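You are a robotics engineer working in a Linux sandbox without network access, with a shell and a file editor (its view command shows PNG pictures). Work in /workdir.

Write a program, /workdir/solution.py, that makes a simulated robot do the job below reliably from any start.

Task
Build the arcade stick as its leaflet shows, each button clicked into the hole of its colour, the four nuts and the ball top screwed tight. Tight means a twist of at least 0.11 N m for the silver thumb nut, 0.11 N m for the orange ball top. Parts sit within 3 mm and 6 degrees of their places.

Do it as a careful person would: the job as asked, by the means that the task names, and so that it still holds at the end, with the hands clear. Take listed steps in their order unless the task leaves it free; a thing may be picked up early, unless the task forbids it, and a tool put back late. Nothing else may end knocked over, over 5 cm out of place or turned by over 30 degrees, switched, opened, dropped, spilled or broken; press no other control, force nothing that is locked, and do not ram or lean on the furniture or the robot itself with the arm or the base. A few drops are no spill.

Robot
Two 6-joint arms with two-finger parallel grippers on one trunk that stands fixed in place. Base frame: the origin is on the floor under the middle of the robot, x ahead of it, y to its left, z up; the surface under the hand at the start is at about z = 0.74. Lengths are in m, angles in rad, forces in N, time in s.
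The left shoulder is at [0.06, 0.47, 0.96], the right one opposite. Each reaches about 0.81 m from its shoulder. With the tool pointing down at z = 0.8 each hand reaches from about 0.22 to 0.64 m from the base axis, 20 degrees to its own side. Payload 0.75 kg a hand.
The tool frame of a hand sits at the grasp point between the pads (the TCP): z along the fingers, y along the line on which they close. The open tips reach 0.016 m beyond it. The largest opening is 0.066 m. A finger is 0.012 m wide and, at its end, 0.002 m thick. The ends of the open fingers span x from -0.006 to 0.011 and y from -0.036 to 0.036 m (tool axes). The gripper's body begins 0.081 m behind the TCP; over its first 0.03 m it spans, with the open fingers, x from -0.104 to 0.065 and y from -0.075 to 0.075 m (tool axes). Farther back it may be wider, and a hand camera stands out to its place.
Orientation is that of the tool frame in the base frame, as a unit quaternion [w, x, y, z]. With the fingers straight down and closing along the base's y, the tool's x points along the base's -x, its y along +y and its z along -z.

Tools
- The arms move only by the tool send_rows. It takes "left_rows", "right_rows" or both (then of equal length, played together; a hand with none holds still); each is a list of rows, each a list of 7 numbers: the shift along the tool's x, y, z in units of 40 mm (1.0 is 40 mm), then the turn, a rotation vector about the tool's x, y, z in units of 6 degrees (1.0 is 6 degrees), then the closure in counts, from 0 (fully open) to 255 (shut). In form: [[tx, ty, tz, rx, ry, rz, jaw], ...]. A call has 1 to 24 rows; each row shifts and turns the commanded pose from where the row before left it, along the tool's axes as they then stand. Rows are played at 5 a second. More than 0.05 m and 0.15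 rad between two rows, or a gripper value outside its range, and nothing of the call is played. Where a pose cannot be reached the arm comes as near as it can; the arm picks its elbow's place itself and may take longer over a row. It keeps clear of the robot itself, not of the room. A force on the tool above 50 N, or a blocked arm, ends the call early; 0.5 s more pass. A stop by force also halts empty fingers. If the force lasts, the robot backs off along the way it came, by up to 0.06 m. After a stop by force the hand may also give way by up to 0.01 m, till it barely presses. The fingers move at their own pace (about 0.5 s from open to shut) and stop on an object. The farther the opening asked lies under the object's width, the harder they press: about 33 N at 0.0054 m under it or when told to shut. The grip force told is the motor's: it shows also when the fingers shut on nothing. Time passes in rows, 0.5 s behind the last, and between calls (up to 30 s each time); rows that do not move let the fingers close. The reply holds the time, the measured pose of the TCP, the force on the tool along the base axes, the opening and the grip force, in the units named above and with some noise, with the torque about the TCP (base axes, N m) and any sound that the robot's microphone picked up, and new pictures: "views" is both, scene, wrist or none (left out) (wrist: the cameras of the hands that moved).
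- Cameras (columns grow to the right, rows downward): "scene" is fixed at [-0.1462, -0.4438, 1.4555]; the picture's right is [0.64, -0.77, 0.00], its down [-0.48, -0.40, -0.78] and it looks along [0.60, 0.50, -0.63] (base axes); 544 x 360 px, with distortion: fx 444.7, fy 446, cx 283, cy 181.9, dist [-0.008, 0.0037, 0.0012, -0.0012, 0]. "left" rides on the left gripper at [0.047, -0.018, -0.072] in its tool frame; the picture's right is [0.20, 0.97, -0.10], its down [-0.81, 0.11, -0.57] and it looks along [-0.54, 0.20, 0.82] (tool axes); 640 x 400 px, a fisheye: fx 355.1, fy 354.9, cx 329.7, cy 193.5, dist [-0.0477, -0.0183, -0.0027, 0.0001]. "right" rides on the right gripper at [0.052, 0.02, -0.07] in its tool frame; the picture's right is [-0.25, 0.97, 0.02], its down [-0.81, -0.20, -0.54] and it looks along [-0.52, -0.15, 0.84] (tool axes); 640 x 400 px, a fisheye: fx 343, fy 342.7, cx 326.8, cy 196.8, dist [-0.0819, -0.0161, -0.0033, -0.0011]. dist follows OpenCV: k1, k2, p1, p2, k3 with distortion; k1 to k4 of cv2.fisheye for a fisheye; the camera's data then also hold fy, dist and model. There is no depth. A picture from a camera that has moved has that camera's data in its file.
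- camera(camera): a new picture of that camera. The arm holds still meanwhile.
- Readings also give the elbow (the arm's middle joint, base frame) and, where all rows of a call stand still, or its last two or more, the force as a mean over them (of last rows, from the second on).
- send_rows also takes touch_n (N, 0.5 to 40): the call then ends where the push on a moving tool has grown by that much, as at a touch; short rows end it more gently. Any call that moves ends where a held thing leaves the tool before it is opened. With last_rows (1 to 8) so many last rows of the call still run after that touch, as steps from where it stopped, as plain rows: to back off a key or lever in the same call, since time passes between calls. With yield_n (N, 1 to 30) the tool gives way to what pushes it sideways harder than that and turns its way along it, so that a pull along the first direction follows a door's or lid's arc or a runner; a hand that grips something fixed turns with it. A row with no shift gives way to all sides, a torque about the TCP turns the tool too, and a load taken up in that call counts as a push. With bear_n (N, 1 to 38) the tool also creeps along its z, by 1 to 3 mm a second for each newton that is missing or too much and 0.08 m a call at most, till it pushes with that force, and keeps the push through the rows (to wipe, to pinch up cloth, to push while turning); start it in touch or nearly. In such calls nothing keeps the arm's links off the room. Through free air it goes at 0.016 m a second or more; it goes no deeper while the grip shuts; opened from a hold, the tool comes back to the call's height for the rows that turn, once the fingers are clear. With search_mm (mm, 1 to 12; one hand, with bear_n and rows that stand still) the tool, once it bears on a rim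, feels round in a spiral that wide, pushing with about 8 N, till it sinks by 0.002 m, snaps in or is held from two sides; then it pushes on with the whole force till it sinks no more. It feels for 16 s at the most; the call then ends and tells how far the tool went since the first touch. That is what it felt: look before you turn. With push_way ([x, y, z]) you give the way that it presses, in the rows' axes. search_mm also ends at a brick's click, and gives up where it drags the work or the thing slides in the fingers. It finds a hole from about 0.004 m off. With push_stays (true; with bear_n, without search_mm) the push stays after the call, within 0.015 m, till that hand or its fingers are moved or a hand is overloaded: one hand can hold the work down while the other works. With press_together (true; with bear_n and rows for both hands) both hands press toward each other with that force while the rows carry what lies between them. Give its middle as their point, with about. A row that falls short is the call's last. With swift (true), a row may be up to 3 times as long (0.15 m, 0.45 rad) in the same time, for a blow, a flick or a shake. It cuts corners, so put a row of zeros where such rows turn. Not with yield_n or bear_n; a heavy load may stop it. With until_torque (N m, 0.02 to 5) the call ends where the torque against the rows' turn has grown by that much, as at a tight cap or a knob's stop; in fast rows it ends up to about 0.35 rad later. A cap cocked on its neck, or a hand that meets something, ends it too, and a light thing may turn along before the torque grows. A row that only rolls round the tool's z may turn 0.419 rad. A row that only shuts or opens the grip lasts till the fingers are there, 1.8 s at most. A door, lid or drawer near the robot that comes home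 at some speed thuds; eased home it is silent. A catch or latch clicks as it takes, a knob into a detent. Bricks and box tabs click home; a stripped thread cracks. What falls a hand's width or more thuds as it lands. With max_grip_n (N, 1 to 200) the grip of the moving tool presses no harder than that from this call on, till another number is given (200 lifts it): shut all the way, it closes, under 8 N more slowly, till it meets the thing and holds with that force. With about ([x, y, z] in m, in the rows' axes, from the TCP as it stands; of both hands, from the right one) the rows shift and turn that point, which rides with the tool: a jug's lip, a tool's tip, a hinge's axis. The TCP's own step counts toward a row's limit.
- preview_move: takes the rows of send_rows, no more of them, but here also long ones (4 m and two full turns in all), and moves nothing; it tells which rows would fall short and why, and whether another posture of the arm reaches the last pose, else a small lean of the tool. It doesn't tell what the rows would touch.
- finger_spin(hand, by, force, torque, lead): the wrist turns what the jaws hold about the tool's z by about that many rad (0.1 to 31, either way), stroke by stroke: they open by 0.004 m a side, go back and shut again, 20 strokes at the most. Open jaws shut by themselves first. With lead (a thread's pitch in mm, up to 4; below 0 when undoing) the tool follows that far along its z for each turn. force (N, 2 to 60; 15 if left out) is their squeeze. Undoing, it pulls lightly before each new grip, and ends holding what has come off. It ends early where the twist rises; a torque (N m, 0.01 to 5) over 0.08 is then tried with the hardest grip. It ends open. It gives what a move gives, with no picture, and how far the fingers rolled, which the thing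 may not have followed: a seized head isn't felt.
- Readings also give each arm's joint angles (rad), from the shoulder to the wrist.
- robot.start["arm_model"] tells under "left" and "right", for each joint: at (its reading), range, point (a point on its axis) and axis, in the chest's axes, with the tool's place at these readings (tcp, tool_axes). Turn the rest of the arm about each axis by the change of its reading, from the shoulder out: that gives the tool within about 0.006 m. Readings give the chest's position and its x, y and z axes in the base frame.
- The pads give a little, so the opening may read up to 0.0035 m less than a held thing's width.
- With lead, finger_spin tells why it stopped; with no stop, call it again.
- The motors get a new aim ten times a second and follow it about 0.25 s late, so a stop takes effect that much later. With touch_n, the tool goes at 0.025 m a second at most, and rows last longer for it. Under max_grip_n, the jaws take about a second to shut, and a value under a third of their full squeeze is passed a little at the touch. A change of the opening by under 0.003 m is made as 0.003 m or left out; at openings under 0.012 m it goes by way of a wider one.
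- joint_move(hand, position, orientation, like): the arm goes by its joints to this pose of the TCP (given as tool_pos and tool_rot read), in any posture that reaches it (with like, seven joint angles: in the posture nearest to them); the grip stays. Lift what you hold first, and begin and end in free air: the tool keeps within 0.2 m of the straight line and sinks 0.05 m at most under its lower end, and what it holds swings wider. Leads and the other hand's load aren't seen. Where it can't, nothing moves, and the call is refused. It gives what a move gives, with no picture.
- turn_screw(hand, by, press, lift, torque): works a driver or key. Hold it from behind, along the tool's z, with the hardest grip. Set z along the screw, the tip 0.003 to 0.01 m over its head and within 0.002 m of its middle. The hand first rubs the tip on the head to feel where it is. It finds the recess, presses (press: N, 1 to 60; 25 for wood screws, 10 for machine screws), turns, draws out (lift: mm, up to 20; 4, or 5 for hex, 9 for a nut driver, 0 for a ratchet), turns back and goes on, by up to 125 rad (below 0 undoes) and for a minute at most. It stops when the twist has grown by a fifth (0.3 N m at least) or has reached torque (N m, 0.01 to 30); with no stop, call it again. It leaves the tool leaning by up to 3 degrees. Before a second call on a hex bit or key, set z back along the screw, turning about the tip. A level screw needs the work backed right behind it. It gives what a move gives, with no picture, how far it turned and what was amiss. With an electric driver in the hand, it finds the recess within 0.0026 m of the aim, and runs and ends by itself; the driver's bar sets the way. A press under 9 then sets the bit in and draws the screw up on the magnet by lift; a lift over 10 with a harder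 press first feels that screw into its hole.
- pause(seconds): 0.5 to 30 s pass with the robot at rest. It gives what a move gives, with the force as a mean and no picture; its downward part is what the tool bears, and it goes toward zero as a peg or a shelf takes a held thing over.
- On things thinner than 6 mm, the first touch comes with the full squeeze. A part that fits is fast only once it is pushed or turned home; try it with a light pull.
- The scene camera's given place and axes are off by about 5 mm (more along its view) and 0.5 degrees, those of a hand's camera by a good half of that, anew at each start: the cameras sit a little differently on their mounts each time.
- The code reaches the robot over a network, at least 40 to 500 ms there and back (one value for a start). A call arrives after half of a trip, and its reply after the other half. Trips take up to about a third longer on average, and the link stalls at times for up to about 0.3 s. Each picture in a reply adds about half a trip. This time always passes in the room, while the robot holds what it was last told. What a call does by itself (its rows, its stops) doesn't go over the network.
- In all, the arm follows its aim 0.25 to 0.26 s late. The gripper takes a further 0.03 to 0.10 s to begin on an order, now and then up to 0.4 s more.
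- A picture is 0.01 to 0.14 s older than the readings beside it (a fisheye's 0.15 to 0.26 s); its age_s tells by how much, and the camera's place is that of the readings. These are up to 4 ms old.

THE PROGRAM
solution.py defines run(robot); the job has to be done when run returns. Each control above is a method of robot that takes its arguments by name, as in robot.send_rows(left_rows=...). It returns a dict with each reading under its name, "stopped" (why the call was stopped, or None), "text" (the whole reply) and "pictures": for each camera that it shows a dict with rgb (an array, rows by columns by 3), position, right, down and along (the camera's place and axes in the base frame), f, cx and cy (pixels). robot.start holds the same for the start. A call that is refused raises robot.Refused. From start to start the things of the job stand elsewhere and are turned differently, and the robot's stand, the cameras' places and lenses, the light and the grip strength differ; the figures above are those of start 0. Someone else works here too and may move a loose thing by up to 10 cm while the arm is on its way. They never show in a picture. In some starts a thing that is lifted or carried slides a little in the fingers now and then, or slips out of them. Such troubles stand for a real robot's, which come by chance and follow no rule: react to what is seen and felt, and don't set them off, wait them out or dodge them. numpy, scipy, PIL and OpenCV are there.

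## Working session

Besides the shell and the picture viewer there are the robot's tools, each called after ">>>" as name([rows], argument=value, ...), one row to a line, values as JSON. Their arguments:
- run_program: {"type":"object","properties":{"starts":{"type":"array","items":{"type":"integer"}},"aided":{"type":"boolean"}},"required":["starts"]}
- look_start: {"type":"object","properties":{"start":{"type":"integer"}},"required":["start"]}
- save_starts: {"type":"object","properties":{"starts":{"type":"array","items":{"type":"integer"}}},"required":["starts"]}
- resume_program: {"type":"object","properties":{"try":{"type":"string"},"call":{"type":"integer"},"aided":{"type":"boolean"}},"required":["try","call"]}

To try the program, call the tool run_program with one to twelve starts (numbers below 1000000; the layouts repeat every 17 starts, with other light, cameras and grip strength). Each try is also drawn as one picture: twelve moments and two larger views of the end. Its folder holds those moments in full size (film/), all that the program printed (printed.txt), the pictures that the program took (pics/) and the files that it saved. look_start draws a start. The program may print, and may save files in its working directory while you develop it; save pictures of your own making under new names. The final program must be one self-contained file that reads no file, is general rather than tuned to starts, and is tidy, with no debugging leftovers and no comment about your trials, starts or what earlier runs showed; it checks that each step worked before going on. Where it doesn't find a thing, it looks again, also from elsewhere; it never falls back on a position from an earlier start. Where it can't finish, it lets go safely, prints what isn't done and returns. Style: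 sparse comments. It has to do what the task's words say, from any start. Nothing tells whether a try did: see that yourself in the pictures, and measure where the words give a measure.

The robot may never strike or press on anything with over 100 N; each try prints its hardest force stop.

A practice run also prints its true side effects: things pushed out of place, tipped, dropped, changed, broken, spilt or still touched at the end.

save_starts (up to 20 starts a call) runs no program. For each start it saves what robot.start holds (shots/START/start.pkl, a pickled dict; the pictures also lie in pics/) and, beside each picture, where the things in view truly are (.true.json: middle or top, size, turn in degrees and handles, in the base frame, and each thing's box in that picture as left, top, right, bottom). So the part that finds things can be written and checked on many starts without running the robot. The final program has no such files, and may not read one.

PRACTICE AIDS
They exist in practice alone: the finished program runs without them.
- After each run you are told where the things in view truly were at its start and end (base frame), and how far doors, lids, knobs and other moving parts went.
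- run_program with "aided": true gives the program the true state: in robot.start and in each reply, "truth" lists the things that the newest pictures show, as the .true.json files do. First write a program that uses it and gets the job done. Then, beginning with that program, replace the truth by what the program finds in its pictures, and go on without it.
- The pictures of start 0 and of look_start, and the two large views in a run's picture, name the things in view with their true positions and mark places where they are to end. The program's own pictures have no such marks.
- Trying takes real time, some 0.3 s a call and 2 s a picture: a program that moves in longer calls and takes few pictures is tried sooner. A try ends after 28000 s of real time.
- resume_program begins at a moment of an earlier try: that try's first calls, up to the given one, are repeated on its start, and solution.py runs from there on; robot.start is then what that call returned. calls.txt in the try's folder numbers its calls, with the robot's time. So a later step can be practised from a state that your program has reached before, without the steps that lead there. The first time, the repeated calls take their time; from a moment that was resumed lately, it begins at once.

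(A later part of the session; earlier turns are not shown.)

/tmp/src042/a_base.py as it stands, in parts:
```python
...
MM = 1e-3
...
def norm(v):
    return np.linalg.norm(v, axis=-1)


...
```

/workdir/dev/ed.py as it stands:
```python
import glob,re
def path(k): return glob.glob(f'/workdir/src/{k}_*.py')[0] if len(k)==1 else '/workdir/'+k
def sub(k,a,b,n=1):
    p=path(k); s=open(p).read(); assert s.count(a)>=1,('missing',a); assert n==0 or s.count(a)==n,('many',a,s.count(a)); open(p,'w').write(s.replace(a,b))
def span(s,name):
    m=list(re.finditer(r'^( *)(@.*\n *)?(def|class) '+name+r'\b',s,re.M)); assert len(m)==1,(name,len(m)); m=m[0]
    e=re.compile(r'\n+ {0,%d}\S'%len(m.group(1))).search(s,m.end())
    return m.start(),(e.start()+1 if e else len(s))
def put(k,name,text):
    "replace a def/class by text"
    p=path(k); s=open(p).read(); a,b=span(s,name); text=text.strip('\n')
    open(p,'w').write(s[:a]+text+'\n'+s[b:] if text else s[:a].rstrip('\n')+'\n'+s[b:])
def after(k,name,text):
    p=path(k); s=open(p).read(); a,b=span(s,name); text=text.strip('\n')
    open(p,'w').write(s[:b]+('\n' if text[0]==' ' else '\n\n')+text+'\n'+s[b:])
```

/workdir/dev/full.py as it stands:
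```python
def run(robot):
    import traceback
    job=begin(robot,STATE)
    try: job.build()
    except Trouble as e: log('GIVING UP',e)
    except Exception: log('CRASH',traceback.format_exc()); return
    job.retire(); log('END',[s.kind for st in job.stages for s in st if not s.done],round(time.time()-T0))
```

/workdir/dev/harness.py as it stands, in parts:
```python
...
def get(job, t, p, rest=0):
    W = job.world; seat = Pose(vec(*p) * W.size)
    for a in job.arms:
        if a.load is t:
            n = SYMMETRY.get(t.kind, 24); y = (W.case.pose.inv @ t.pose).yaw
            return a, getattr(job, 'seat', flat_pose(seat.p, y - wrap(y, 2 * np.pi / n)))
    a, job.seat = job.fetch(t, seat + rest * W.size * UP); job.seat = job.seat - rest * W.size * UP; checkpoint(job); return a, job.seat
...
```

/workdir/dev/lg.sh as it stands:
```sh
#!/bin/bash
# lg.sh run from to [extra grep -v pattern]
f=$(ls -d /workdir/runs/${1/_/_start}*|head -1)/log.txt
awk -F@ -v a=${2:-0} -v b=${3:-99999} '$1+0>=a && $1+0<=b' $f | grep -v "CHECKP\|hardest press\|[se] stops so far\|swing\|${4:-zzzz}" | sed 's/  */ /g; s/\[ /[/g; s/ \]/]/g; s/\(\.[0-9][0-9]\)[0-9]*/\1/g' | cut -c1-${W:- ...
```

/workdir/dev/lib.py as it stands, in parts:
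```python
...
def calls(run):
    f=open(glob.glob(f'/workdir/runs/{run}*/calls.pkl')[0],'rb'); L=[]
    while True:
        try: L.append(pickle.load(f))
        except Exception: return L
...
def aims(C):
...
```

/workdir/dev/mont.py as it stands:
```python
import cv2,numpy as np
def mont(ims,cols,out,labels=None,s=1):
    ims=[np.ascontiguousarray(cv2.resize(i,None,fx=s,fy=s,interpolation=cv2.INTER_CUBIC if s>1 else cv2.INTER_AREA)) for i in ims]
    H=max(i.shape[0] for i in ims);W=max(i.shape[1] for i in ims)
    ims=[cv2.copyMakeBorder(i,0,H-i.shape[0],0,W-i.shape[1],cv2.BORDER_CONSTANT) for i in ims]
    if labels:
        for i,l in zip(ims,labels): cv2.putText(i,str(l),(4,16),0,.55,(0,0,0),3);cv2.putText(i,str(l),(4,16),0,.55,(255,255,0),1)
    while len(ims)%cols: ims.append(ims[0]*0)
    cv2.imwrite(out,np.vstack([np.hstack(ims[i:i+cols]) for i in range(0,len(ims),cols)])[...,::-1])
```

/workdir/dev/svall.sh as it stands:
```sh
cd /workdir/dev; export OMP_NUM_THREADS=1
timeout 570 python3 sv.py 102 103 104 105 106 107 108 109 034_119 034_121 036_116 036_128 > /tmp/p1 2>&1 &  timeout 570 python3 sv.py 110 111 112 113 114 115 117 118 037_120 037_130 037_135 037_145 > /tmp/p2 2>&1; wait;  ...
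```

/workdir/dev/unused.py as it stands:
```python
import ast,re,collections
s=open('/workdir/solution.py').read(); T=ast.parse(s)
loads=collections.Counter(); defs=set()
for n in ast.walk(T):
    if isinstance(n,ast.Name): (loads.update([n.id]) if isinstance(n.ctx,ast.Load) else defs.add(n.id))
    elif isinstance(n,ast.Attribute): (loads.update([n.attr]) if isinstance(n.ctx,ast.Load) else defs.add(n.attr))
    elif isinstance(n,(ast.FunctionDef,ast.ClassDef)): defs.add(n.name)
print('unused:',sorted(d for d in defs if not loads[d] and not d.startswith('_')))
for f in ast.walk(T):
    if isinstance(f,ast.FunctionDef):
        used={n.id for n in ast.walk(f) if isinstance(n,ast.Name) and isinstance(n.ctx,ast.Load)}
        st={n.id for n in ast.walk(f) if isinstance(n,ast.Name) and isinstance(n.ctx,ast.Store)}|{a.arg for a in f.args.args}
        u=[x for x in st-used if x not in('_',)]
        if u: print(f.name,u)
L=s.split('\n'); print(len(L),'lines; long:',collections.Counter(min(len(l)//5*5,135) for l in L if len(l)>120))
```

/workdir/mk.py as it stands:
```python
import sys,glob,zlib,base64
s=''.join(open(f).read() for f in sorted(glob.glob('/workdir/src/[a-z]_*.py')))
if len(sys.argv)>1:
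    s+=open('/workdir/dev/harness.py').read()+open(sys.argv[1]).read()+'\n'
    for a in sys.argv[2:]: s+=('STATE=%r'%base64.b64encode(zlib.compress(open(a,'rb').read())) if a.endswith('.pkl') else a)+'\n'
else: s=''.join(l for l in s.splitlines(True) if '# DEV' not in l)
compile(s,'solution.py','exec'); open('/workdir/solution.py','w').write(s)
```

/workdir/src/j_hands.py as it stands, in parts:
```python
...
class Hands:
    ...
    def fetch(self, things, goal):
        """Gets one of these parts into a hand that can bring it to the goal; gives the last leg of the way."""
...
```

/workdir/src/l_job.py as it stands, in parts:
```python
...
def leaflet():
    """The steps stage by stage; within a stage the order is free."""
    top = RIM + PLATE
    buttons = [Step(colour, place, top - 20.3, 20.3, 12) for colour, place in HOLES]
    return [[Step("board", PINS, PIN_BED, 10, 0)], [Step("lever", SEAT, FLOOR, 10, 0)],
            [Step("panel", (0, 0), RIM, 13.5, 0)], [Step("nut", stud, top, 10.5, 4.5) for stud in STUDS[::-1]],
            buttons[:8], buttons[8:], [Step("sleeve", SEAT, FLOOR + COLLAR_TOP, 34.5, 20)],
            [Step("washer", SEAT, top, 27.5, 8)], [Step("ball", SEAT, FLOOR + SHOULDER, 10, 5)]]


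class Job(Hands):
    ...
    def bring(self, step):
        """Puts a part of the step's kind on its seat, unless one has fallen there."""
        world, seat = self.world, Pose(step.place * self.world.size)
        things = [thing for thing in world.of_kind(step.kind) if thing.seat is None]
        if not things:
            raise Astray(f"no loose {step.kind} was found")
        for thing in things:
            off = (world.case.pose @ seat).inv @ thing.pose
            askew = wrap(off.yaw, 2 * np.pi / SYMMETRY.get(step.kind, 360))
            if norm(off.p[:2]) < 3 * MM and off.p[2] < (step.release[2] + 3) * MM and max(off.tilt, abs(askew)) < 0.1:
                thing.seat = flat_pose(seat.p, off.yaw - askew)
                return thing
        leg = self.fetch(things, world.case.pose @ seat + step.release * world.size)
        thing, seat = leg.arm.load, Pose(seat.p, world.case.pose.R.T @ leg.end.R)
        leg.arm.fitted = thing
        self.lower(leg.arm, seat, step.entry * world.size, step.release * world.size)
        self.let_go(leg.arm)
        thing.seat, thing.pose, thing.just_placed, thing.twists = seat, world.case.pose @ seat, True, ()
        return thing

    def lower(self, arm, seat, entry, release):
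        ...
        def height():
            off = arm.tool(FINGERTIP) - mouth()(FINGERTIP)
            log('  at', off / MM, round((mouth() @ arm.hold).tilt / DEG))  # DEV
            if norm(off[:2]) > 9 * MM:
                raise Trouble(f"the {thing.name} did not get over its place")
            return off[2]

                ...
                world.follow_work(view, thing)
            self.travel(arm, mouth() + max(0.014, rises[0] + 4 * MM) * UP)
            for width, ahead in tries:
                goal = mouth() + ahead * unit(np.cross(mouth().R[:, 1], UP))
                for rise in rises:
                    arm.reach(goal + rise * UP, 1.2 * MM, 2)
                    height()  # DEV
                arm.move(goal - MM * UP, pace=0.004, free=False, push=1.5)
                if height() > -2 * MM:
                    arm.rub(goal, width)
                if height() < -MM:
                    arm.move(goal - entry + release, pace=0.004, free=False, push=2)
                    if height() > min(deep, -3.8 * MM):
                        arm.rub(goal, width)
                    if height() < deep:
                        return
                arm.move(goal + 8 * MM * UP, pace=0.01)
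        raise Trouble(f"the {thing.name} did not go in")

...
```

```bash
cd /workdir && export OMP_NUM_THREADS=1; W=130 dev/lg.sh 044_154 1045 1125 'rej \|review' | uniq; cd dev; python3 - <<'E'
from lib import *
for run,a,b in(('044_start173',693,698),('044_start154',1058,1075)):
    C=calls(run); A=aims(C)
    for i in range(a,b):
        if i in A: arm,aim,q,w=A[i]; print(i,len(C[i][1].get('left_rows',C[i][1].get('right_rows',[]))),'q',q[1:3].round(3).tolist(),'lag',((aim-q)*1e3).round().tolist(),'z',C[i][2][arm.side+'_tool_pos'][2])
E
```

```text
1046@2170 #99 hold ball 0.77/0.74 [0. -0.38 -0.92] [0. 0. 0.1] 0.77 0.83
1048@2176 #100 hold ball 0.73/0.74 [-0.06 -0.04 0.14] [0. 0. 0.1] 0.73 0.71
1048@2176 #101 work panel 0.91/0.15 [-0.42 -0.18 -1.04] [-0.1 -0.1 0.2]
1051@2182 at [-1.48 1.24 1.59] 0
1052@2184 at [-0.6 0.02 -0.53] 0
1053@2189 at [0.84 -0.65 -0.17] 0
1056@2193 at [-0.11 -0.1 2.5] 0
1057@2195 at [-0.83 0.09 -0.27] 0
1058@2200 at [1.5 1.58 3.23] 0
1061@2204 #102 hold ball 0.73/0.74 [0.05 0.08 0.04] [0. 0. 0.1] 0.72 0.73
1061@2204 #103 work panel 0.93/0.13 [-0.06 -0.28 0.35] [-0. 0. -0.]
1064@2210 at [-1.89 -2.78 1.11] 0
1065@2212 at [-0.39 0.43 1.2] 0
1066@2217 at [-0.65 -0.56 -3.64] 0
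1067@2218 at [-0.57 -0.83 -3.6] 0
1068@2224 at [0.45 -0.23 -0.63] 0
1071@2228 at [0.34 1.68 4.81] 0
1072@2229 at [0.28 1.5 -0.86] 0
1073@2235 at [2.76 1.94 -1.16] 0
1074@2236 at [0.79 1.66 -1.16] 0
1075@2242 at [1.8 1.9 2.24] 0
1078@2245 #104 hold ball 0.72/0.74 [0.16 0.22 0.09] [0. -0. -0.] 0.71 0.72
1078@2245 #105 work panel 0.93/0.12 [0.07 0.14 -0.13] [-0. 0. -0.1]
1081@2251 at [-2.97 -2.33 -0.74] 0
1082@2252 at [-2. -0.96 0.21] 0
1083@2258 at [0.17 -0.51 -3.41] 0
1084@2259 at [-1.1 -2.22 -3.58] 0
1085@2265 at [0.81 0.36 3.36] 0
1088@2269 at [2.15 3.04 4.84] 0
1089@2270 at [1.3 1.91 -0.7] 0
1090@2276 at [3.51 -1.1 3.35] 0
1091@2277 SETBACK the ball did not go in
1096@2289 LEG ball right 40 True [605.14 -291.52 744.6] [549.24 57.17 823.09] 4.02
1098@2291 #106 refind ball 0.88/1.00 [-0.74 0.68 0.17] [0. -0. 6.] 0.88
1102@2298 gripped ball 31.9 32.96 [0.03 0.08 0.02]
1103@2299 rose [-0.94 1.5 18.15]
1105@2300 #107 hold ball 0.81/0.76 [-0.04 -0.32 -0.87] [0. -0. -0.] 0.81 0.79
1108@2308 #108 hold ball 0.83/0.76 [0.04 0.15 0.] [0. -0. -0.1] 0.82 0.84
1108@2308 #109 work panel 0.95/0.15 [-0. 0.3 -0.11] [0. -0. -0.]
1111@2314 at [-0.26 0.39 4.64] 0
1112@2315 at [0.93 -0.28 -0.68] 0
1113@2321 at [-0.21 -0.82 -3.8] 0
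1114@2322 at [0.22 -0.34 -3.62] 0
1115@2328 at [2.7 1.53 -2.84] 0
1116@2330 STROKES left 32.0 1.88
1124@2352 back [-3.31 -1.87 -3.41]
693 6 q [1.134, 0.674] lag [-6.0, 9.0, -47.0, 3.0, 17.0, -6.0] z 0.7799
694 3 q [1.16, 0.653] lag [-7.0, 2.0, -41.0, 2.0, 3.0, -3.0] z 0.77
695 3 q [1.164, 0.645] lag [-8.0, -4.0, -31.0, -3.0, 4.0, -5.0] z 0.7703
696 3 q [1.165, 0.666] lag [-9.0, -8.0, -49.0, 2.0, 19.0, -6.0] z 0.7635
697 4 q [1.145, 0.652] lag [-9.0, 9.0, -48.0, 3.0, 13.0, -7.0] z 0.781
1058 23 q [1.046, 0.704] lag [-4.0, -40.0, -1.0, -7.0, 1.0, 8.0] z 0.857
1059 3 q [1.047, 0.684] lag [6.0, -43.0, -5.0, -1.0, -10.0, 6.0] z 0.8585
1060 8 q [0.821, 1.057] lag [0.0, -54.0, 8.0, -5.0, -7.0, 9.0] z 0.8795
1062 8 q [1.04, 0.657] lag [1.0, -30.0, 24.0, 0.0, -13.0, 2.0] z 0.8728
1063 4 q [1.039, 0.709] lag [2.0, -26.0, 7.0, -1.0, -10.0, 5.0] z 0.8559
1064 3 q [1.039, 0.71] lag [7.0, -23.0, -2.0, -3.0, -11.0, 6.0] z 0.8554
1065 3 q [1.049, 0.696] lag [7.0, -21.0, 0.0, -5.0, -9.0, -0.0] z 0.8554
1066 23 q [1.055, 0.696] lag [7.0, -27.0, -0.0, -7.0, -3.0, 11.0] z 0.8506
1067 3 q [1.05, 0.707] lag [3.0, -43.0, 6.0, -9.0, -6.0, 13.0] z 0.8506
1068 23 q [1.046, 0.711] lag [4.0, -38.0, 2.0, -4.0, -2.0, 10.0] z 0.8535
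1069 3 q [1.048, 0.687] lag [9.0, -61.0, -4.0, -12.0, -12.0, 15.0] z 0.8562
1070 3 q [1.047, 0.677] lag [7.0, -19.0, -0.0, 1.0, -6.0, 5.0] z 0.8628
1071 3 q [1.05, 0.682] lag [-5.0, -19.0, -8.0, -2.0, 4.0, 5.0] z 0.859
1072 4 q [1.066, 0.666] lag [-6.0, -22.0, 2.0, -1.0, -7.0, 8.0] z 0.8534
1073 23 q [1.07, 0.663] lag [-5.0, -27.0, 5.0, 1.0, 10.0, 5.0] z 0.8531
1074 4 q [1.059, 0.685] lag [-4.0, -39.0, -2.0, -7.0, 5.0, 9.0] z 0.853
```

```bash
cd /workdir && python3 - <<'E'
import sys; sys.path.insert(0,'/workdir/dev')
from ed import *
sub('l','top - 20.3, 20.3, 12)','top - 20.3, 20.3, 11.2)')
sub('l','if height() > -2 * MM:','if height() > -2.8 * MM:')
sub('l','if height() > min(deep, -3.8 * MM):','if height() > deep - 0.9 * MM:')
sub('l','''                return thing
        leg = self.fetch(things, ''','''                return thing
        in_the_way = [thing for thing in things if norm(thing.middle - world.case.pose(seat.p)) < 0.05]
        leg = self.fetch(in_the_way or things, ''')
E
sed -n '100,160p' src/l_job.py
```

```text
                return self.engage(None)
            except SETBACKS as trouble:
                print(f"Setback: {trouble}")

    def bring(self, step):
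        """Puts a part of the step's kind on its seat, unless one has fallen there."""
        world, seat = self.world, Pose(step.place * self.world.size)
        things = [thing for thing in world.of_kind(step.kind) if thing.seat is None]
        if not things:
            raise Astray(f"no loose {step.kind} was found")
        for thing in things:
            off = (world.case.pose @ seat).inv @ thing.pose
            askew = wrap(off.yaw, 2 * np.pi / SYMMETRY.get(step.kind, 360))
            if norm(off.p[:2]) < 3 * MM and off.p[2] < (step.release[2] + 3) * MM and max(off.tilt, abs(askew)) < 0.1:
                thing.seat = flat_pose(seat.p, off.yaw - askew)
                return thing
        in_the_way = [thing for thing in things if norm(thing.middle - world.case.pose(seat.p)) < 0.05]
        leg = self.fetch(in_the_way or things, world.case.pose @ seat + step.release * world.size)
        thing, seat = leg.arm.load, Pose(seat.p, world.case.pose.R.T @ leg.end.R)
        leg.arm.fitted = thing
        self.lower(leg.arm, seat, step.entry * world.size, step.release * world.size)
        self.let_go(leg.arm)
        thing.seat, thing.pose, thing.just_placed, thing.twists = seat, world.case.pose @ seat, True, ()
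        return thing

    def lower(self, arm, seat, entry, release):
        """Lines the load up over its seat by sight and lowers it past the height at which it meets its guide."""
        world, thing, deep = self.world, arm.load, (release - entry)[2] + 3 * MM
        # The sleeve and the washer have to pass the shaft's threaded tip before they meet their guide.
        rises = {"sleeve": vec(14, 4), "washer": vec(17, 5)}.get(thing.kind, vec(4)) * MM

        def mouth():
            place = world.case.pose @ seat + entry
            return arm.leant_in(place @ arm.hold.inv, place.p)

        def height():
            off = arm.tool(FINGERTIP) - mouth()(FINGERTIP)
            log('  at', off / MM, round((mouth() @ arm.hold).tilt / DEG))  # DEV
            if norm(off[:2]) > 9 * MM:
                raise Trouble(f"the {thing.name} did not get over its place")
            return off[2]

        for tries in TRIES:
            if thing is world.panel:
                self.travel(arm, mouth() + 0.045 * UP)
                self.check_hold(arm, arm.look())
            else:
                view = self.view_work(arm, world.case.pose(seat.p), mouth())
                self.check_hold(arm, view)
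                world.follow_work(view, thing)
            self.travel(arm, mouth() + max(0.014, rises[0] + 4 * MM) * UP)
            for width, ahead in tries:
                goal = mouth() + ahead * unit(np.cross(mouth().R[:, 1], UP))
                for rise in rises:
                    arm.reach(goal + rise * UP, 1.2 * MM, 2)
                    height()  # DEV
                arm.move(goal - MM * UP, pace=0.004, free=False, push=1.5)
                if height() > -2.8 * MM:
                    arm.rub(goal, width)
                if height() < -MM:
                    arm.move(goal - entry + release, pace=0.004, free=False, push=2)
```

```bash
cd /workdir && python3 - <<'E'
import sys; sys.path.insert(0,'/workdir/dev')
from ed import *
sub('l','norm(thing.middle - world.case.pose(seat.p)) < 0.05]','norm((thing.middle - world.case.pose(seat.p))[:2]) < 0.03]')
E
python3 mk.py; python3 dev/unused.py; python3 mk.py dev/full.py; df -h /workdir | tail -1
```

```text
unused: []
rest ['self']
check_hold ['self']
let_go ['self']
2003 lines; long: Counter()
/dev/vda        252G   19G   63G  24% /
```

>>> run_program(starts=[174,175,176,177,178,179,180,181,182,183,184,185])

```text
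start 174: the program ran to its end; ended at 1691 s after 819 calls; force stops 0; side effects: none; picture: runs/045_start174/film.png
truly, at the start (base frame, m): encoder board middle [0.483, -0.201, 0.755], turned 104.0 degrees; lever unit middle [0.536, -0.105, 0.781], turned 92.0 degrees; control panel middle [0.521, 0.335, 0.757], turned 176.0 degrees; shaft sleeve middle [0.322, -0.048, 0.757], turned 112.0 degrees; dust washer middle [0.35, 0.106, 0.751], turned -101.0 degrees; silver thumb nut middle [0.338, 0.215, 0.749], turned -63.0 degrees; silver thumb nut middle [0.293, 0.034, 0.749], turned -14.0 degrees; silver thumb nut middle [0.409, 0.221, 0.749], turned 106.0 degrees; silver thumb nut middle [0.38, 0.158, 0.749], turned -107.0 degrees; red arcade button middle [0.361, -0.054, 0.756], turned -108.0 degrees; red arcade button middle [0.387, -0.118, 0.756], turned 23.0 degrees; yellow arcade button middle [0.353, -0.172, 0.756], turned 44.0 degrees; yellow arcade button middle [0.482, -0.298, 0.748], turned 114.0 degrees; green arcade button middle [0.304, -0.26, 0.748], turned -9.0 degrees; green arcade button middle [0.365, -0.316, 0.748], turned 138.0 degrees; blue arcade button middle [0.361, 0.045, 0.756], turned 146.0 degrees
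truly, at the end (base frame, m): control panel middle [0.483, 0.099, 0.786], turned -105.0 degrees; dust washer middle [0.5, 0.163, 0.788], turned -23.0 degrees; silver thumb nut middle [0.399, 0.014, 0.794], turned -175.0 degrees; silver thumb nut middle [0.516, -0.016, 0.794], turned -168.0 degrees; silver thumb nut middle [0.45, 0.212, 0.794], turned 44.0 degrees; silver thumb nut middle [0.568, 0.182, 0.794], turned -151.0 degrees; red arcade button middle [0.496, 0.115, 0.782], turned -107.0 degrees; red arcade button middle [0.462, 0.123, 0.782], turned 47.0 degrees; yellow arcade button middle [0.464, 0.088, 0.782], turned 65.0 degrees; yellow arcade button middle [0.499, 0.079, 0.782], turned 155.0 degrees; green arcade button middle [0.456, 0.056, 0.782], turned 169.0 degrees; green arcade button middle [0.49, 0.047, 0.782], turned 65.0 degrees; blue arcade button middle [0.478, 0.015, 0.782], turned 75.0 degrees; blue arcade button middle [0.444, 0.024, 0.782], turned 180.0 degrees; small start button middle [0.529, 0.054, 0.782], turned -157.0 degrees; orange ball top middle [0.5, 0.163, 0.83], turned -43.0 degrees
The nut is tight at 0.32 N m.
The nut is tight at 0.22 N m.
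The nut is tight at 0.27 N m.
The nut is tight at 0.24 N m.
Setback: the fingers did not get down to the red button
The ball is tight at 0.30 N m.

start 175: the program ran to its end; ended at 1983 s after 1008 calls; force stops 0; side effects: none; picture: runs/045_start175/film.png
truly, at the start (base frame, m): encoder board middle [0.519, -0.206, 0.761], turned -101.0 degrees; lever unit middle [0.624, 0.03, 0.789], turned -129.0 degrees; control panel middle [0.525, 0.379, 0.763], turned 149.0 degrees; shaft sleeve middle [0.36, -0.006, 0.763], turned -3.0 degrees; dust washer middle [0.351, 0.122, 0.756], turned 86.0 degrees; silver thumb nut middle [0.374, 0.17, 0.754], turned 138.0 degrees; silver thumb nut middle [0.334, 0.285, 0.754], turned 28.0 degrees; silver thumb nut middle [0.413, 0.282, 0.754], turned -178.0 degrees; silver thumb nut middle [0.381, 0.254, 0.754], turned 81.0 degrees; red arcade button middle [0.466, -0.194, 0.762], turned 97.0 degrees; red arcade button middle [0.324, 0.215, 0.762], turned 141.0 degrees; yellow arcade button middle [0.305, 0.071, 0.762], turned -134.0 degrees; yellow arcade button middle [0.298, -0.194, 0.762], turned -85.0 degrees; green arcade button middle [0.47, -0.262, 0.762], turned 150.0 degrees; green arcade button middle [0.404, -0.243, 0.762], turned 147.0 degrees; blue arcade button middle [0.238, -0.201, 0.762], turned 115.0 degrees
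truly, at the end (base frame, m): control panel middle [0.499, 0.119, 0.794], turned -101.0 degrees; dust washer middle [0.514, 0.19, 0.796], turned 116.0 degrees; silver thumb nut middle [0.585, 0.214, 0.802], turned -38.0 degrees; silver thumb nut middle [0.458, 0.24, 0.802], turned -152.0 degrees; silver thumb nut middle [0.542, -0.001, 0.802], turned 51.0 degrees; silver thumb nut middle [0.415, 0.024, 0.802], turned 152.0 degrees; red arcade button middle [0.476, 0.144, 0.79], turned 123.0 degrees; red arcade button middle [0.513, 0.136, 0.79], turned 136.0 degrees; yellow arcade button middle [0.518, 0.099, 0.79], turned -129.0 degrees; yellow arcade button middle [0.48, 0.106, 0.79], turned -33.0 degrees; green arcade button middle [0.511, 0.063, 0.79], turned 89.0 degrees; green arcade button middle [0.473, 0.071, 0.79], turned 60.0 degrees; blue arcade button middle [0.462, 0.036, 0.79], turned -20.0 degrees; blue arcade button middle [0.5, 0.029, 0.79], turned 2.0 degrees; small start button middle [0.551, 0.073, 0.79], turned -149.0 degrees; orange ball top middle [0.514, 0.19, 0.842], turned -153.0 degrees
Setback: the fingers did not get down to the nut
The nut is tight at 0.30 N m.
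The nut is tight at 0.25 N m.
Setback: the nut is not where it was
The nut is tight at 0.32 N m.
The nut is tight at 0.27 N m.
The ball is tight at 0.33 N m.

start 176: the program ran to its end; ended at 1863 s after 766 calls; force stops 0; side effects: none; picture: runs/045_start176/film.png
truly, at the start (base frame, m): encoder board middle [0.568, -0.278, 0.765], turned 70.0 degrees; lever unit middle [0.626, -0.151, 0.792], turned 128.0 degrees; control panel middle [0.52, 0.302, 0.767], turned 5.0 degrees; shaft sleeve middle [0.352, 0.267, 0.768], turned -55.0 degrees; dust washer middle [0.372, 0.038, 0.761], turned 75.0 degrees; silver thumb nut middle [0.342, 0.064, 0.759], turned -5.0 degrees; silver thumb nut middle [0.338, 0.181, 0.759], turned 134.0 degrees; silver thumb nut middle [0.499, 0.199, 0.759], turned -34.0 degrees; silver thumb nut middle [0.426, 0.112, 0.759], turned 142.0 degrees; red arcade button middle [0.488, -0.105, 0.766], turned 152.0 degrees; red arcade button middle [0.404, -0.14, 0.766], turned -69.0 degrees; yellow arcade button middle [0.303, -0.245, 0.766], turned -19.0 degrees; yellow arcade button middle [0.456, -0.365, 0.758], turned 31.0 degrees; green arcade button middle [0.286, -0.32, 0.758], turned 92.0 degrees; green arcade button middle [0.584, -0.372, 0.76], turned -13.0 degrees; blue arcade button middle [0.63, -0.236, 0.766], turned -137.0 degrees
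truly, at the end (base frame, m): control panel middle [0.516, 0.045, 0.797], turned -96.0 degrees; shaft sleeve middle [0.525, 0.114, 0.81], turned -125.0 degrees; dust washer middle [0.524, 0.113, 0.8], turned 130.0 degrees; silver thumb nut middle [0.568, -0.07, 0.806], turned -118.0 degrees; silver thumb nut middle [0.442, -0.056, 0.806], turned 13.0 degrees; silver thumb nut middle [0.592, 0.144, 0.806], turned 13.0 degrees; silver thumb nut middle [0.466, 0.158, 0.806], turned -29.0 degrees; red arcade button middle [0.491, 0.067, 0.793], turned 74.0 degrees; red arcade button middle [0.528, 0.063, 0.793], turned -1.0 degrees; yellow arcade button middle [0.499, 0.031, 0.793], turned -95.0 degrees; yellow arcade button middle [0.536, 0.027, 0.793], turned -20.0 degrees; green arcade button middle [0.532, -0.008, 0.793], turned 4.0 degrees; green arcade button middle [0.495, -0.004, 0.793], turned 138.0 degrees; blue arcade button middle [0.524, -0.042, 0.793], turned -123.0 degrees; blue arcade button middle [0.487, -0.038, 0.793], turned 14.0 degrees; small start button middle [0.571, 0.005, 0.793], turned 163.0 degrees
The nut is tight at 0.37 N m.
The nut is tight at 0.23 N m.
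The nut is tight at 0.35 N m.
The nut is tight at 0.24 N m.
The ball is tight at 0.39 N m.

start 177: the program ran to its end; ended at 1789 s after 949 calls; force stops 0; side effects: none; picture: runs/045_start177/film.png
truly, at the start (base frame, m): encoder board middle [0.542, -0.242, 0.771], turned -88.0 degrees; lever unit middle [0.585, -0.124, 0.798], turned -168.0 degrees; control panel middle [0.417, 0.321, 0.772], turned 180.0 degrees; shaft sleeve middle [0.317, -0.018, 0.773], turned 0.0 degrees; dust washer middle [0.308, 0.037, 0.766], turned -93.0 degrees; silver thumb nut middle [0.265, 0.131, 0.764], turned 76.0 degrees; silver thumb nut middle [0.266, 0.284, 0.764], turned 55.0 degrees; silver thumb nut middle [0.356, 0.077, 0.764], turned 20.0 degrees; silver thumb nut middle [0.353, 0.199, 0.764], turned 9.0 degrees; red arcade button middle [0.419, -0.292, 0.771], turned -2.0 degrees; red arcade button middle [0.271, 0.176, 0.771], turned -37.0 degrees; yellow arcade button middle [0.313, -0.142, 0.771], turned -132.0 degrees; yellow arcade button middle [0.445, -0.232, 0.771], turned -125.0 degrees; green arcade button middle [0.337, -0.262, 0.771], turned -109.0 degrees; green arcade button middle [0.34, -0.071, 0.771], turned -113.0 degrees; blue arcade button middle [0.279, -0.194, 0.771], turned 92.0 degrees
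truly, at the end (base frame, m): control panel middle [0.449, 0.066, 0.803], turned -89.0 degrees; shaft sleeve middle [0.449, 0.136, 0.816], turned 18.0 degrees; dust washer middle [0.449, 0.137, 0.805], turned -42.0 degrees; silver thumb nut middle [0.384, 0.172, 0.811], turned 50.0 degrees; silver thumb nut middle [0.388, -0.045, 0.811], turned 105.0 degrees; silver thumb nut middle [0.516, -0.042, 0.811], turned -23.0 degrees; silver thumb nut middle [0.512, 0.175, 0.811], turned -43.0 degrees; red arcade button middle [0.421, 0.085, 0.799], turned 99.0 degrees; red arcade button middle [0.459, 0.086, 0.799], turned -36.0 degrees; yellow arcade button middle [0.471, 0.05, 0.799], turned -105.0 degrees; yellow arcade button middle [0.434, 0.05, 0.799], turned -36.0 degrees; green arcade button middle [0.435, 0.014, 0.799], turned -6.0 degrees; green arcade button middle [0.472, 0.015, 0.799], turned -150.0 degrees; blue arcade button middle [0.431, -0.021, 0.799], turned 21.0 degrees; blue arcade button middle [0.469, -0.021, 0.799], turned -150.0 degrees; small start button middle [0.509, 0.033, 0.799], turned 54.0 degrees
The nut is tight at 0.27 N m.
The nut is tight at 0.28 N m.
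The nut is tight at 0.32 N m.
The nut is tight at 0.26 N m.
Setback: the green button is not where it was
The ball is tight at 0.33 N m.

start 178: the program ran to its end; ended at 1958 s after 890 calls; force stops 0; side effects: none; picture: runs/045_start178/film.png
truly, at the start (base frame, m): encoder board middle [0.537, -0.293, 0.763], turned -94.0 degrees; lever unit middle [0.59, -0.177, 0.79], turned 95.0 degrees; control panel middle [0.471, 0.296, 0.764], turned -4.0 degrees; shaft sleeve middle [0.299, 0.22, 0.765], turned 3.0 degrees; dust washer middle [0.333, 0.013, 0.758], turned -121.0 degrees; silver thumb nut middle [0.35, 0.133, 0.756], turned -124.0 degrees; silver thumb nut middle [0.277, -0.129, 0.756], turned -53.0 degrees; silver thumb nut middle [0.377, 0.163, 0.756], turned -8.0 degrees; silver thumb nut middle [0.371, 0.04, 0.756], turned -4.0 degrees; red arcade button middle [0.314, -0.175, 0.763], turned 156.0 degrees; red arcade button middle [0.37, -0.111, 0.763], turned -138.0 degrees; yellow arcade button middle [0.28, -0.267, 0.763], turned 81.0 degrees; yellow arcade button middle [0.581, -0.33, 0.763], turned -77.0 degrees; green arcade button middle [0.425, -0.126, 0.763], turned 154.0 degrees; green arcade button middle [0.487, -0.348, 0.763], turned 38.0 degrees; blue arcade button middle [0.343, -0.333, 0.763], turned -96.0 degrees
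truly, at the end (base frame, m): control panel middle [0.48, 0.026, 0.795], turned -95.0 degrees; shaft sleeve middle [0.487, 0.097, 0.809], turned -6.0 degrees; dust washer middle [0.486, 0.098, 0.798], turned -65.0 degrees; silver thumb nut middle [0.555, 0.13, 0.804], turned -49.0 degrees; silver thumb nut middle [0.407, -0.079, 0.804], turned -37.0 degrees; silver thumb nut middle [0.425, 0.14, 0.804], turned -20.0 degrees; silver thumb nut middle [0.536, -0.089, 0.804], turned 17.0 degrees; red arcade button middle [0.492, 0.045, 0.791], turned 91.0 degrees; red arcade button middle [0.454, 0.049, 0.791], turned -172.0 degrees; yellow arcade button middle [0.463, 0.012, 0.791], turned 8.0 degrees; yellow arcade button middle [0.501, 0.009, 0.791], turned 29.0 degrees; green arcade button middle [0.46, -0.024, 0.791], turned 119.0 degrees; green arcade button middle [0.498, -0.027, 0.791], turned 134.0 degrees; blue arcade button middle [0.453, -0.06, 0.791], turned 3.0 degrees; blue arcade button middle [0.491, -0.063, 0.791], turned 151.0 degrees; small start button middle [0.537, -0.012, 0.791], turned 140.0 degrees
The nut is tight at 0.29 N m.
The nut is tight at 0.26 N m.
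The nut is tight at 0.30 N m.
The nut is tight at 0.21 N m.
Setback: the green button did not go in
The ball is tight at 0.32 N m.

start 179: the program ran to its end; ended at 2244 s after 1048 calls; force stops 0; side effects: none; picture: runs/045_start179/film.png
truly, at the start (base frame, m): encoder board middle [0.572, -0.205, 0.757], turned -59.0 degrees; lever unit middle [0.562, -0.077, 0.783], turned 87.0 degrees; control panel middle [0.592, 0.345, 0.758], turned -12.0 degrees; shaft sleeve middle [0.4, 0.2, 0.759], turned -148.0 degrees; dust washer middle [0.414, 0.104, 0.752], turned -107.0 degrees; silver thumb nut middle [0.435, 0.329, 0.75], turned -81.0 degrees; silver thumb nut middle [0.47, 0.253, 0.75], turned 42.0 degrees; silver thumb nut middle [0.467, 0.179, 0.75], turned -113.0 degrees; silver thumb nut middle [0.476, 0.212, 0.75], turned 81.0 degrees; red arcade button middle [0.494, -0.265, 0.757], turned -6.0 degrees; red arcade button middle [0.341, -0.046, 0.757], turned -84.0 degrees; yellow arcade button middle [0.417, -0.122, 0.757], turned -127.0 degrees; yellow arcade button middle [0.317, -0.115, 0.757], turned 40.0 degrees; green arcade button middle [0.329, -0.252, 0.75], turned 146.0 degrees; green arcade button middle [0.439, -0.081, 0.757], turned -29.0 degrees; blue arcade button middle [0.39, 0.057, 0.757], turned -83.0 degrees
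truly, at the end (base frame, m): control panel middle [0.55, 0.099, 0.788], turned -103.0 degrees; shaft sleeve middle [0.566, 0.166, 0.801], turned -127.0 degrees; dust washer middle [0.566, 0.166, 0.791], turned -44.0 degrees; silver thumb nut middle [0.635, 0.188, 0.796], turned -10.0 degrees; silver thumb nut middle [0.588, -0.018, 0.796], turned -83.0 degrees; silver thumb nut middle [0.466, 0.01, 0.796], turned 9.0 degrees; silver thumb nut middle [0.514, 0.216, 0.796], turned -133.0 degrees; red arcade button middle [0.528, 0.123, 0.784], turned -108.0 degrees; red arcade button middle [0.564, 0.115, 0.784], turned -31.0 degrees; yellow arcade button middle [0.531, 0.087, 0.784], turned -100.0 degrees; yellow arcade button middle [0.567, 0.079, 0.784], turned 66.0 degrees; green arcade button middle [0.524, 0.053, 0.784], turned -97.0 degrees; green arcade button middle [0.559, 0.045, 0.784], turned -28.0 degrees; blue arcade button middle [0.548, 0.012, 0.784], turned 156.0 degrees; blue arcade button middle [0.512, 0.021, 0.784], turned 109.0 degrees; small start button middle [0.599, 0.054, 0.784], turned -160.0 degrees
The nut is tight at 0.35 N m.
The nut is tight at 0.29 N m.
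The nut is tight at 0.29 N m.
The nut is tight at 0.38 N m.
Setback: the red button is not where it was
The ball is tight at 0.41 N m.

start 180: the program ran to its end; ended at 2015 s after 970 calls; force stops 0; side effects: none; picture: runs/045_start180/film.png
truly, at the start (base frame, m): encoder board middle [0.569, -0.179, 0.758], turned -83.0 degrees; lever unit middle [0.578, 0.112, 0.784], turned 102.0 degrees; control panel middle [0.399, 0.355, 0.759], turned -162.0 degrees; shaft sleeve middle [0.275, 0.191, 0.76], turned -44.0 degrees; dust washer middle [0.315, 0.072, 0.753], turned 103.0 degrees; silver thumb nut middle [0.264, 0.217, 0.751], turned 49.0 degrees; silver thumb nut middle [0.27, 0.094, 0.751], turned 57.0 degrees; silver thumb nut middle [0.295, 0.239, 0.751], turned 56.0 degrees; silver thumb nut middle [0.325, 0.173, 0.751], turned 131.0 degrees; red arcade button middle [0.345, -0.222, 0.758], turned -81.0 degrees; red arcade button middle [0.293, 0.148, 0.758], turned -65.0 degrees; yellow arcade button middle [0.598, -0.079, 0.758], turned -88.0 degrees; yellow arcade button middle [0.412, -0.219, 0.758], turned -146.0 degrees; green arcade button middle [0.532, -0.228, 0.758], turned 147.0 degrees; green arcade button middle [0.445, -0.045, 0.758], turned -167.0 degrees; blue arcade button middle [0.333, -0.054, 0.758], turned 112.0 degrees
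truly, at the end (base frame, m): control panel middle [0.453, 0.11, 0.789], turned -84.0 degrees; shaft sleeve middle [0.445, 0.18, 0.802], turned 33.0 degrees; dust washer middle [0.445, 0.18, 0.792], turned 143.0 degrees; silver thumb nut middle [0.379, 0.21, 0.797], turned 30.0 degrees; silver thumb nut middle [0.4, -0.001, 0.797], turned 133.0 degrees; silver thumb nut middle [0.525, 0.011, 0.797], turned 114.0 degrees; silver thumb nut middle [0.504, 0.223, 0.797], turned 54.0 degrees; red arcade button middle [0.424, 0.127, 0.785], turned -36.0 degrees; red arcade button middle [0.46, 0.13, 0.785], turned -62.0 degrees; yellow arcade button middle [0.439, 0.093, 0.785], turned -74.0 degrees; yellow arcade button middle [0.475, 0.097, 0.785], turned -105.0 degrees; green arcade button middle [0.442, 0.059, 0.785], turned -126.0 degrees; green arcade button middle [0.479, 0.062, 0.785], turned -145.0 degrees; blue arcade button middle [0.479, 0.027, 0.785], turned 115.0 degrees; blue arcade button middle [0.442, 0.024, 0.785], turned -76.0 degrees; small start button middle [0.514, 0.083, 0.785], turned 89.0 degrees
The nut is tight at 0.20 N m.
The nut is tight at 0.24 N m.
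The nut is tight at 0.27 N m.
Setback: the nut did not go in
The nut is tight at 0.30 N m.
Setback: the red button is not where it was
The ball is tight at 0.44 N m.

start 181: the program ran to its end; ended at 1718 s after 840 calls; force stops 0; side effects: none; picture: runs/045_start181/film.png
truly, at the start (base frame, m): encoder board middle [0.569, -0.017, 0.753], turned -83.0 degrees; lever unit middle [0.596, 0.076, 0.779], turned 91.0 degrees; control panel middle [0.404, 0.506, 0.755], turned 10.0 degrees; shaft sleeve middle [0.263, 0.164, 0.739], turned 95.0 degrees; dust washer middle [0.328, 0.225, 0.749], turned 95.0 degrees; silver thumb nut middle [0.277, 0.373, 0.747], turned -161.0 degrees; silver thumb nut middle [0.299, 0.201, 0.747], turned -101.0 degrees; silver thumb nut middle [0.315, 0.375, 0.747], turned -89.0 degrees; silver thumb nut middle [0.341, 0.345, 0.747], turned -173.0 degrees; red arcade button middle [0.275, -0.059, 0.748], turned 98.0 degrees; red arcade button middle [0.4, 0.051, 0.754], turned -133.0 degrees; yellow arcade button middle [0.334, 0.299, 0.754], turned -1.0 degrees; yellow arcade button middle [0.473, -0.037, 0.754], turned -155.0 degrees; green arcade button middle [0.385, -0.119, 0.746], turned -155.0 degrees; green arcade button middle [0.499, -0.125, 0.748], turned -23.0 degrees; blue arcade button middle [0.636, -0.106, 0.746], turned -100.0 degrees
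truly, at the end (base frame, m): control panel middle [0.459, 0.264, 0.784], turned -84.0 degrees; shaft sleeve middle [0.452, 0.33, 0.796], turned 175.0 degrees; dust washer middle [0.452, 0.33, 0.786], turned 160.0 degrees; silver thumb nut middle [0.409, 0.156, 0.792], turned -96.0 degrees; silver thumb nut middle [0.507, 0.372, 0.792], turned -58.0 degrees; silver thumb nut middle [0.529, 0.169, 0.792], turned -35.0 degrees; silver thumb nut middle [0.388, 0.359, 0.792], turned -108.0 degrees; red arcade button middle [0.431, 0.279, 0.78], turned -46.0 degrees; red arcade button middle [0.466, 0.283, 0.78], turned -113.0 degrees; yellow arcade button middle [0.481, 0.251, 0.78], turned -17.0 degrees; yellow arcade button middle [0.446, 0.247, 0.78], turned -56.0 degrees; green arcade button middle [0.484, 0.218, 0.78], turned 154.0 degrees; green arcade button middle [0.449, 0.214, 0.78], turned 170.0 degrees; blue arcade button middle [0.449, 0.181, 0.78], turned 21.0 degrees; blue arcade button middle [0.484, 0.184, 0.78], turned 17.0 degrees; small start button middle [0.517, 0.238, 0.78], turned -148.0 degrees
The nut is tight at 0.32 N m.
The nut is tight at 0.24 N m.
The nut is tight at 0.26 N m.
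The nut is tight at 0.27 N m.
Setback: the sleeve did not get over its place
The ball is tight at 0.28 N m.

start 182: the program ran to its end; ended at 1769 s after 925 calls; force stops 0; side effects: none; picture: runs/045_start182/film.png
truly, at the start (base frame, m): encoder board middle [0.546, -0.156, 0.751], turned 141.0 degrees; lever unit middle [0.618, 0.128, 0.778], turned 22.0 degrees; control panel middle [0.475, 0.399, 0.753], turned -1.0 degrees; shaft sleeve middle [0.326, 0.293, 0.753], turned -112.0 degrees; dust washer middle [0.342, 0.127, 0.747], turned 68.0 degrees; silver thumb nut middle [0.305, 0.205, 0.745], turned 75.0 degrees; silver thumb nut middle [0.306, 0.287, 0.745], turned 176.0 degrees; silver thumb nut middle [0.389, 0.292, 0.745], turned 10.0 degrees; silver thumb nut middle [0.372, 0.191, 0.745], turned 100.0 degrees; red arcade button middle [0.35, 0.018, 0.752], turned 96.0 degrees; red arcade button middle [0.287, -0.045, 0.752], turned -160.0 degrees; yellow arcade button middle [0.381, -0.058, 0.752], turned -25.0 degrees; yellow arcade button middle [0.409, -0.007, 0.752], turned 107.0 degrees; green arcade button middle [0.454, -0.084, 0.752], turned -5.0 degrees; green arcade button middle [0.296, 0.043, 0.752], turned 129.0 degrees; blue arcade button middle [0.364, -0.194, 0.752], turned -173.0 degrees
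truly, at the end (base frame, m): control panel middle [0.477, 0.146, 0.783], turned -96.0 degrees; shaft sleeve middle [0.484, 0.215, 0.796], turned -100.0 degrees; dust washer middle [0.484, 0.216, 0.785], turned 131.0 degrees; silver thumb nut middle [0.425, 0.258, 0.791], turned 153.0 degrees; silver thumb nut middle [0.55, 0.245, 0.791], turned 47.0 degrees; silver thumb nut middle [0.527, 0.034, 0.791], turned 7.0 degrees; red arcade button middle [0.488, 0.164, 0.779], turned 169.0 degrees; red arcade button middle [0.452, 0.168, 0.779], turned -35.0 degrees; yellow arcade button middle [0.46, 0.132, 0.779], turned 7.0 degrees; yellow arcade button middle [0.496, 0.128, 0.779], turned 150.0 degrees; green arcade button middle [0.456, 0.098, 0.779], turned 90.0 degrees; green arcade button middle [0.492, 0.094, 0.779], turned 101.0 degrees; blue arcade button middle [0.485, 0.06, 0.779], turned -78.0 degrees; blue arcade button middle [0.448, 0.064, 0.779], turned -144.0 degrees; small start button middle [0.53, 0.107, 0.779], turned 40.0 degrees; orange ball top middle [0.484, 0.215, 0.829], turned -87.0 degrees
Setback: the fingers missed the board
The nut is tight at 0.30 N m.
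The nut is tight at 0.26 N m.
The nut is tight at 0.25 N m.
The nut is tight at 0.28 N m.
The ball is tight at 0.32 N m.

start 183: the program ran to its end; ended at 2716 s after 1412 calls; force stops 0; side effects: none; picture: runs/045_start183/film.png
truly, at the start (base frame, m): encoder board middle [0.538, -0.313, 0.758], turned -104.0 degrees; lever unit middle [0.644, -0.13, 0.784], turned -21.0 degrees; control panel middle [0.572, 0.24, 0.759], turned 160.0 degrees; shaft sleeve middle [0.324, -0.104, 0.76], turned 63.0 degrees; dust washer middle [0.394, 0.002, 0.753], turned -111.0 degrees; silver thumb nut middle [0.384, 0.109, 0.752], turned 146.0 degrees; silver thumb nut middle [0.357, 0.01, 0.752], turned -67.0 degrees; silver thumb nut middle [0.506, 0.147, 0.752], turned -44.0 degrees; silver thumb nut middle [0.428, 0.091, 0.752], turned -123.0 degrees; red arcade button middle [0.469, -0.408, 0.751], turned -106.0 degrees; red arcade button middle [0.375, -0.205, 0.758], turned -151.0 degrees; yellow arcade button middle [0.302, -0.166, 0.758], turned 35.0 degrees; yellow arcade button middle [0.421, -0.38, 0.751], turned -8.0 degrees; green arcade button middle [0.343, -0.358, 0.751], turned 66.0 degrees; green arcade button middle [0.262, -0.375, 0.751], turned 18.0 degrees; blue arcade button middle [0.301, -0.219, 0.758], turned -171.0 degrees
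truly, at the end (base frame, m): control panel middle [0.529, -0.008, 0.788], turned -102.0 degrees; shaft sleeve middle [0.544, 0.058, 0.801], turned 77.0 degrees; dust washer middle [0.544, 0.057, 0.791], turned -116.0 degrees; silver thumb nut middle [0.449, -0.097, 0.796], turned -4.0 degrees; silver thumb nut middle [0.568, -0.122, 0.796], turned -98.0 degrees; silver thumb nut middle [0.61, 0.08, 0.796], turned -25.0 degrees; silver thumb nut middle [0.491, 0.104, 0.796], turned -164.0 degrees; red arcade button middle [0.508, 0.015, 0.785], turned -158.0 degrees; red arcade button middle [0.542, 0.008, 0.785], turned -58.0 degrees; yellow arcade button middle [0.512, -0.02, 0.785], turned -37.0 degrees; yellow arcade button middle [0.546, -0.027, 0.785], turned 112.0 degrees; green arcade button middle [0.539, -0.06, 0.785], turned 169.0 degrees; green arcade button middle [0.505, -0.053, 0.785], turned -92.0 degrees; blue arcade button middle [0.494, -0.085, 0.785], turned -101.0 degrees; blue arcade button middle [0.529, -0.092, 0.785], turned 146.0 degrees; small start button middle [0.578, -0.051, 0.785], turned -46.0 degrees
Setback: the fingers missed the panel
Setback: the fingers missed the panel
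Setback: the fingers missed the panel
Setback: the fingers missed the panel
Setback: the fingers missed the panel
Setback: the left arm: stopped in row 3 (left hand): the held thing left the tool; the commanded pose is now the measured one
Setback: the left arm: stopped in row 3 (left hand): the held thing left the tool; the commanded pose is now the measured one
Setback: the left arm: stopped in row 3 (left hand): the held thing left the tool; the commanded pose is now the measured one
The nut is tight at 0.24 N m.
The nut is tight at 0.21 N m.
The nut is tight at 0.31 N m.
The nut is tight at 0.28 N m.
The ball is tight at 0.36 N m.

start 184: the program ran to its end; ended at 2310 s after 1071 calls; force stops 0; side effects: none; picture: runs/045_start184/film.png
truly, at the start (base frame, m): encoder board middle [0.481, -0.222, 0.751], turned -139.0 degrees; lever unit middle [0.569, -0.135, 0.777], turned -72.0 degrees; control panel middle [0.523, 0.347, 0.753], turned 178.0 degrees; shaft sleeve middle [0.3, 0.107, 0.753], turned 156.0 degrees; dust washer middle [0.346, 0.11, 0.746], turned 91.0 degrees; silver thumb nut middle [0.349, 0.354, 0.738], turned -61.0 degrees; silver thumb nut middle [0.371, 0.237, 0.744], turned 58.0 degrees; silver thumb nut middle [0.395, 0.259, 0.744], turned -140.0 degrees; silver thumb nut middle [0.417, 0.214, 0.744], turned 97.0 degrees; red arcade button middle [0.211, -0.249, 0.744], turned 16.0 degrees; red arcade button middle [0.541, -0.23, 0.751], turned -140.0 degrees; yellow arcade button middle [0.262, -0.182, 0.751], turned 40.0 degrees; yellow arcade button middle [0.375, -0.163, 0.751], turned 169.0 degrees; green arcade button middle [0.373, -0.272, 0.744], turned 120.0 degrees; green arcade button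 middle [0.274, -0.02, 0.751], turned 129.0 degrees; blue arcade button middle [0.353, -0.073, 0.751], turned -125.0 degrees
truly, at the end (base frame, m): control panel middle [0.489, 0.098, 0.782], turned -105.0 degrees; shaft sleeve middle [0.507, 0.164, 0.795], turned 164.0 degrees; dust washer middle [0.506, 0.164, 0.785], turned 159.0 degrees; silver thumb nut middle [0.456, 0.214, 0.79], turned -139.0 degrees; silver thumb nut middle [0.523, -0.02, 0.79], turned -115.0 degrees; silver thumb nut middle [0.576, 0.183, 0.79], turned 167.0 degrees; silver thumb nut middle [0.403, 0.011, 0.79], turned -32.0 degrees; red arcade button middle [0.468, 0.123, 0.778], turned -123.0 degrees; red arcade button middle [0.503, 0.114, 0.778], turned -48.0 degrees; yellow arcade button middle [0.471, 0.087, 0.778], turned -66.0 degrees; yellow arcade button middle [0.506, 0.078, 0.778], turned 164.0 degrees; green arcade button middle [0.462, 0.054, 0.778], turned 38.0 degrees; green arcade button middle [0.497, 0.045, 0.778], turned -143.0 degrees; blue arcade button middle [0.485, 0.012, 0.778], turned -144.0 degrees; blue arcade button middle [0.45, 0.022, 0.778], turned -75.0 degrees; small start button middle [0.536, 0.052, 0.778], turned 81.0 degrees
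The nut is tight at 0.28 N m.
Setback: the nut is not where it was
The nut is tight at 0.31 N m.
The nut is tight at 0.28 N m.
Setback: the nut did not go in
The nut is tight at 0.25 N m.
The ball is tight at 0.34 N m.

start 185: the program ran to its end; ended at 2021 s after 1046 calls; force stops 0; side effects: none; picture: runs/045_start185/film.png
truly, at the start (base frame, m): encoder board middle [0.54, -0.304, 0.758], turned -99.0 degrees; lever unit middle [0.627, -0.083, 0.784], turned 84.0 degrees; control panel middle [0.527, 0.253, 0.759], turned -12.0 degrees; shaft sleeve middle [0.292, -0.024, 0.743], turned 81.0 degrees; dust washer middle [0.367, 0.003, 0.753], turned 86.0 degrees; silver thumb nut middle [0.373, 0.129, 0.751], turned -27.0 degrees; silver thumb nut middle [0.332, 0.096, 0.751], turned 42.0 degrees; silver thumb nut middle [0.399, 0.151, 0.751], turned 94.0 degrees; silver thumb nut middle [0.408, 0.096, 0.751], turned 9.0 degrees; red arcade button middle [0.617, -0.236, 0.758], turned -89.0 degrees; red arcade button middle [0.391, -0.189, 0.758], turned 86.0 degrees; yellow arcade button middle [0.346, -0.125, 0.758], turned -4.0 degrees; yellow arcade button middle [0.435, -0.177, 0.758], turned -143.0 degrees; green arcade button middle [0.324, -0.39, 0.75], turned 59.0 degrees; green arcade button middle [0.388, -0.252, 0.758], turned 0.0 degrees; blue arcade button middle [0.469, -0.327, 0.758], turned -121.0 degrees
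truly, at the end (base frame, m): control panel middle [0.505, 0.004, 0.789], turned -99.0 degrees; shaft sleeve middle [0.516, 0.072, 0.802], turned 54.0 degrees; dust washer middle [0.516, 0.071, 0.791], turned 139.0 degrees; silver thumb nut middle [0.428, -0.091, 0.797], turned -113.0 degrees; silver thumb nut middle [0.551, -0.11, 0.797], turned -149.0 degrees; silver thumb nut middle [0.583, 0.098, 0.797], turned -10.0 degrees; silver thumb nut middle [0.46, 0.117, 0.797], turned -171.0 degrees; red arcade button middle [0.517, 0.022, 0.785], turned -104.0 degrees; red arcade button middle [0.481, 0.027, 0.785], turned 157.0 degrees; yellow arcade button middle [0.487, -0.008, 0.785], turned 65.0 degrees; yellow arcade button middle [0.523, -0.014, 0.785], turned 155.0 degrees; green arcade button middle [0.482, -0.043, 0.785], turned 165.0 degrees; green arcade button middle [0.518, -0.048, 0.785], turned -78.0 degrees; blue arcade button middle [0.509, -0.082, 0.785], turned -71.0 degrees; blue arcade button middle [0.473, -0.076, 0.785], turned 79.0 degrees; small start button middle [0.557, -0.037, 0.785], turned 35.0 degrees
The nut is tight at 0.28 N m.
The nut is tight at 0.23 N m.
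The nut is tight at 0.29 N m.
The nut is tight at 0.26 N m.
Setback: the fingers missed the red button
Setback: the right arm cannot bend that way
Setback: the sleeve does not sit in its place
The ball is tight at 0.34 N m.
```

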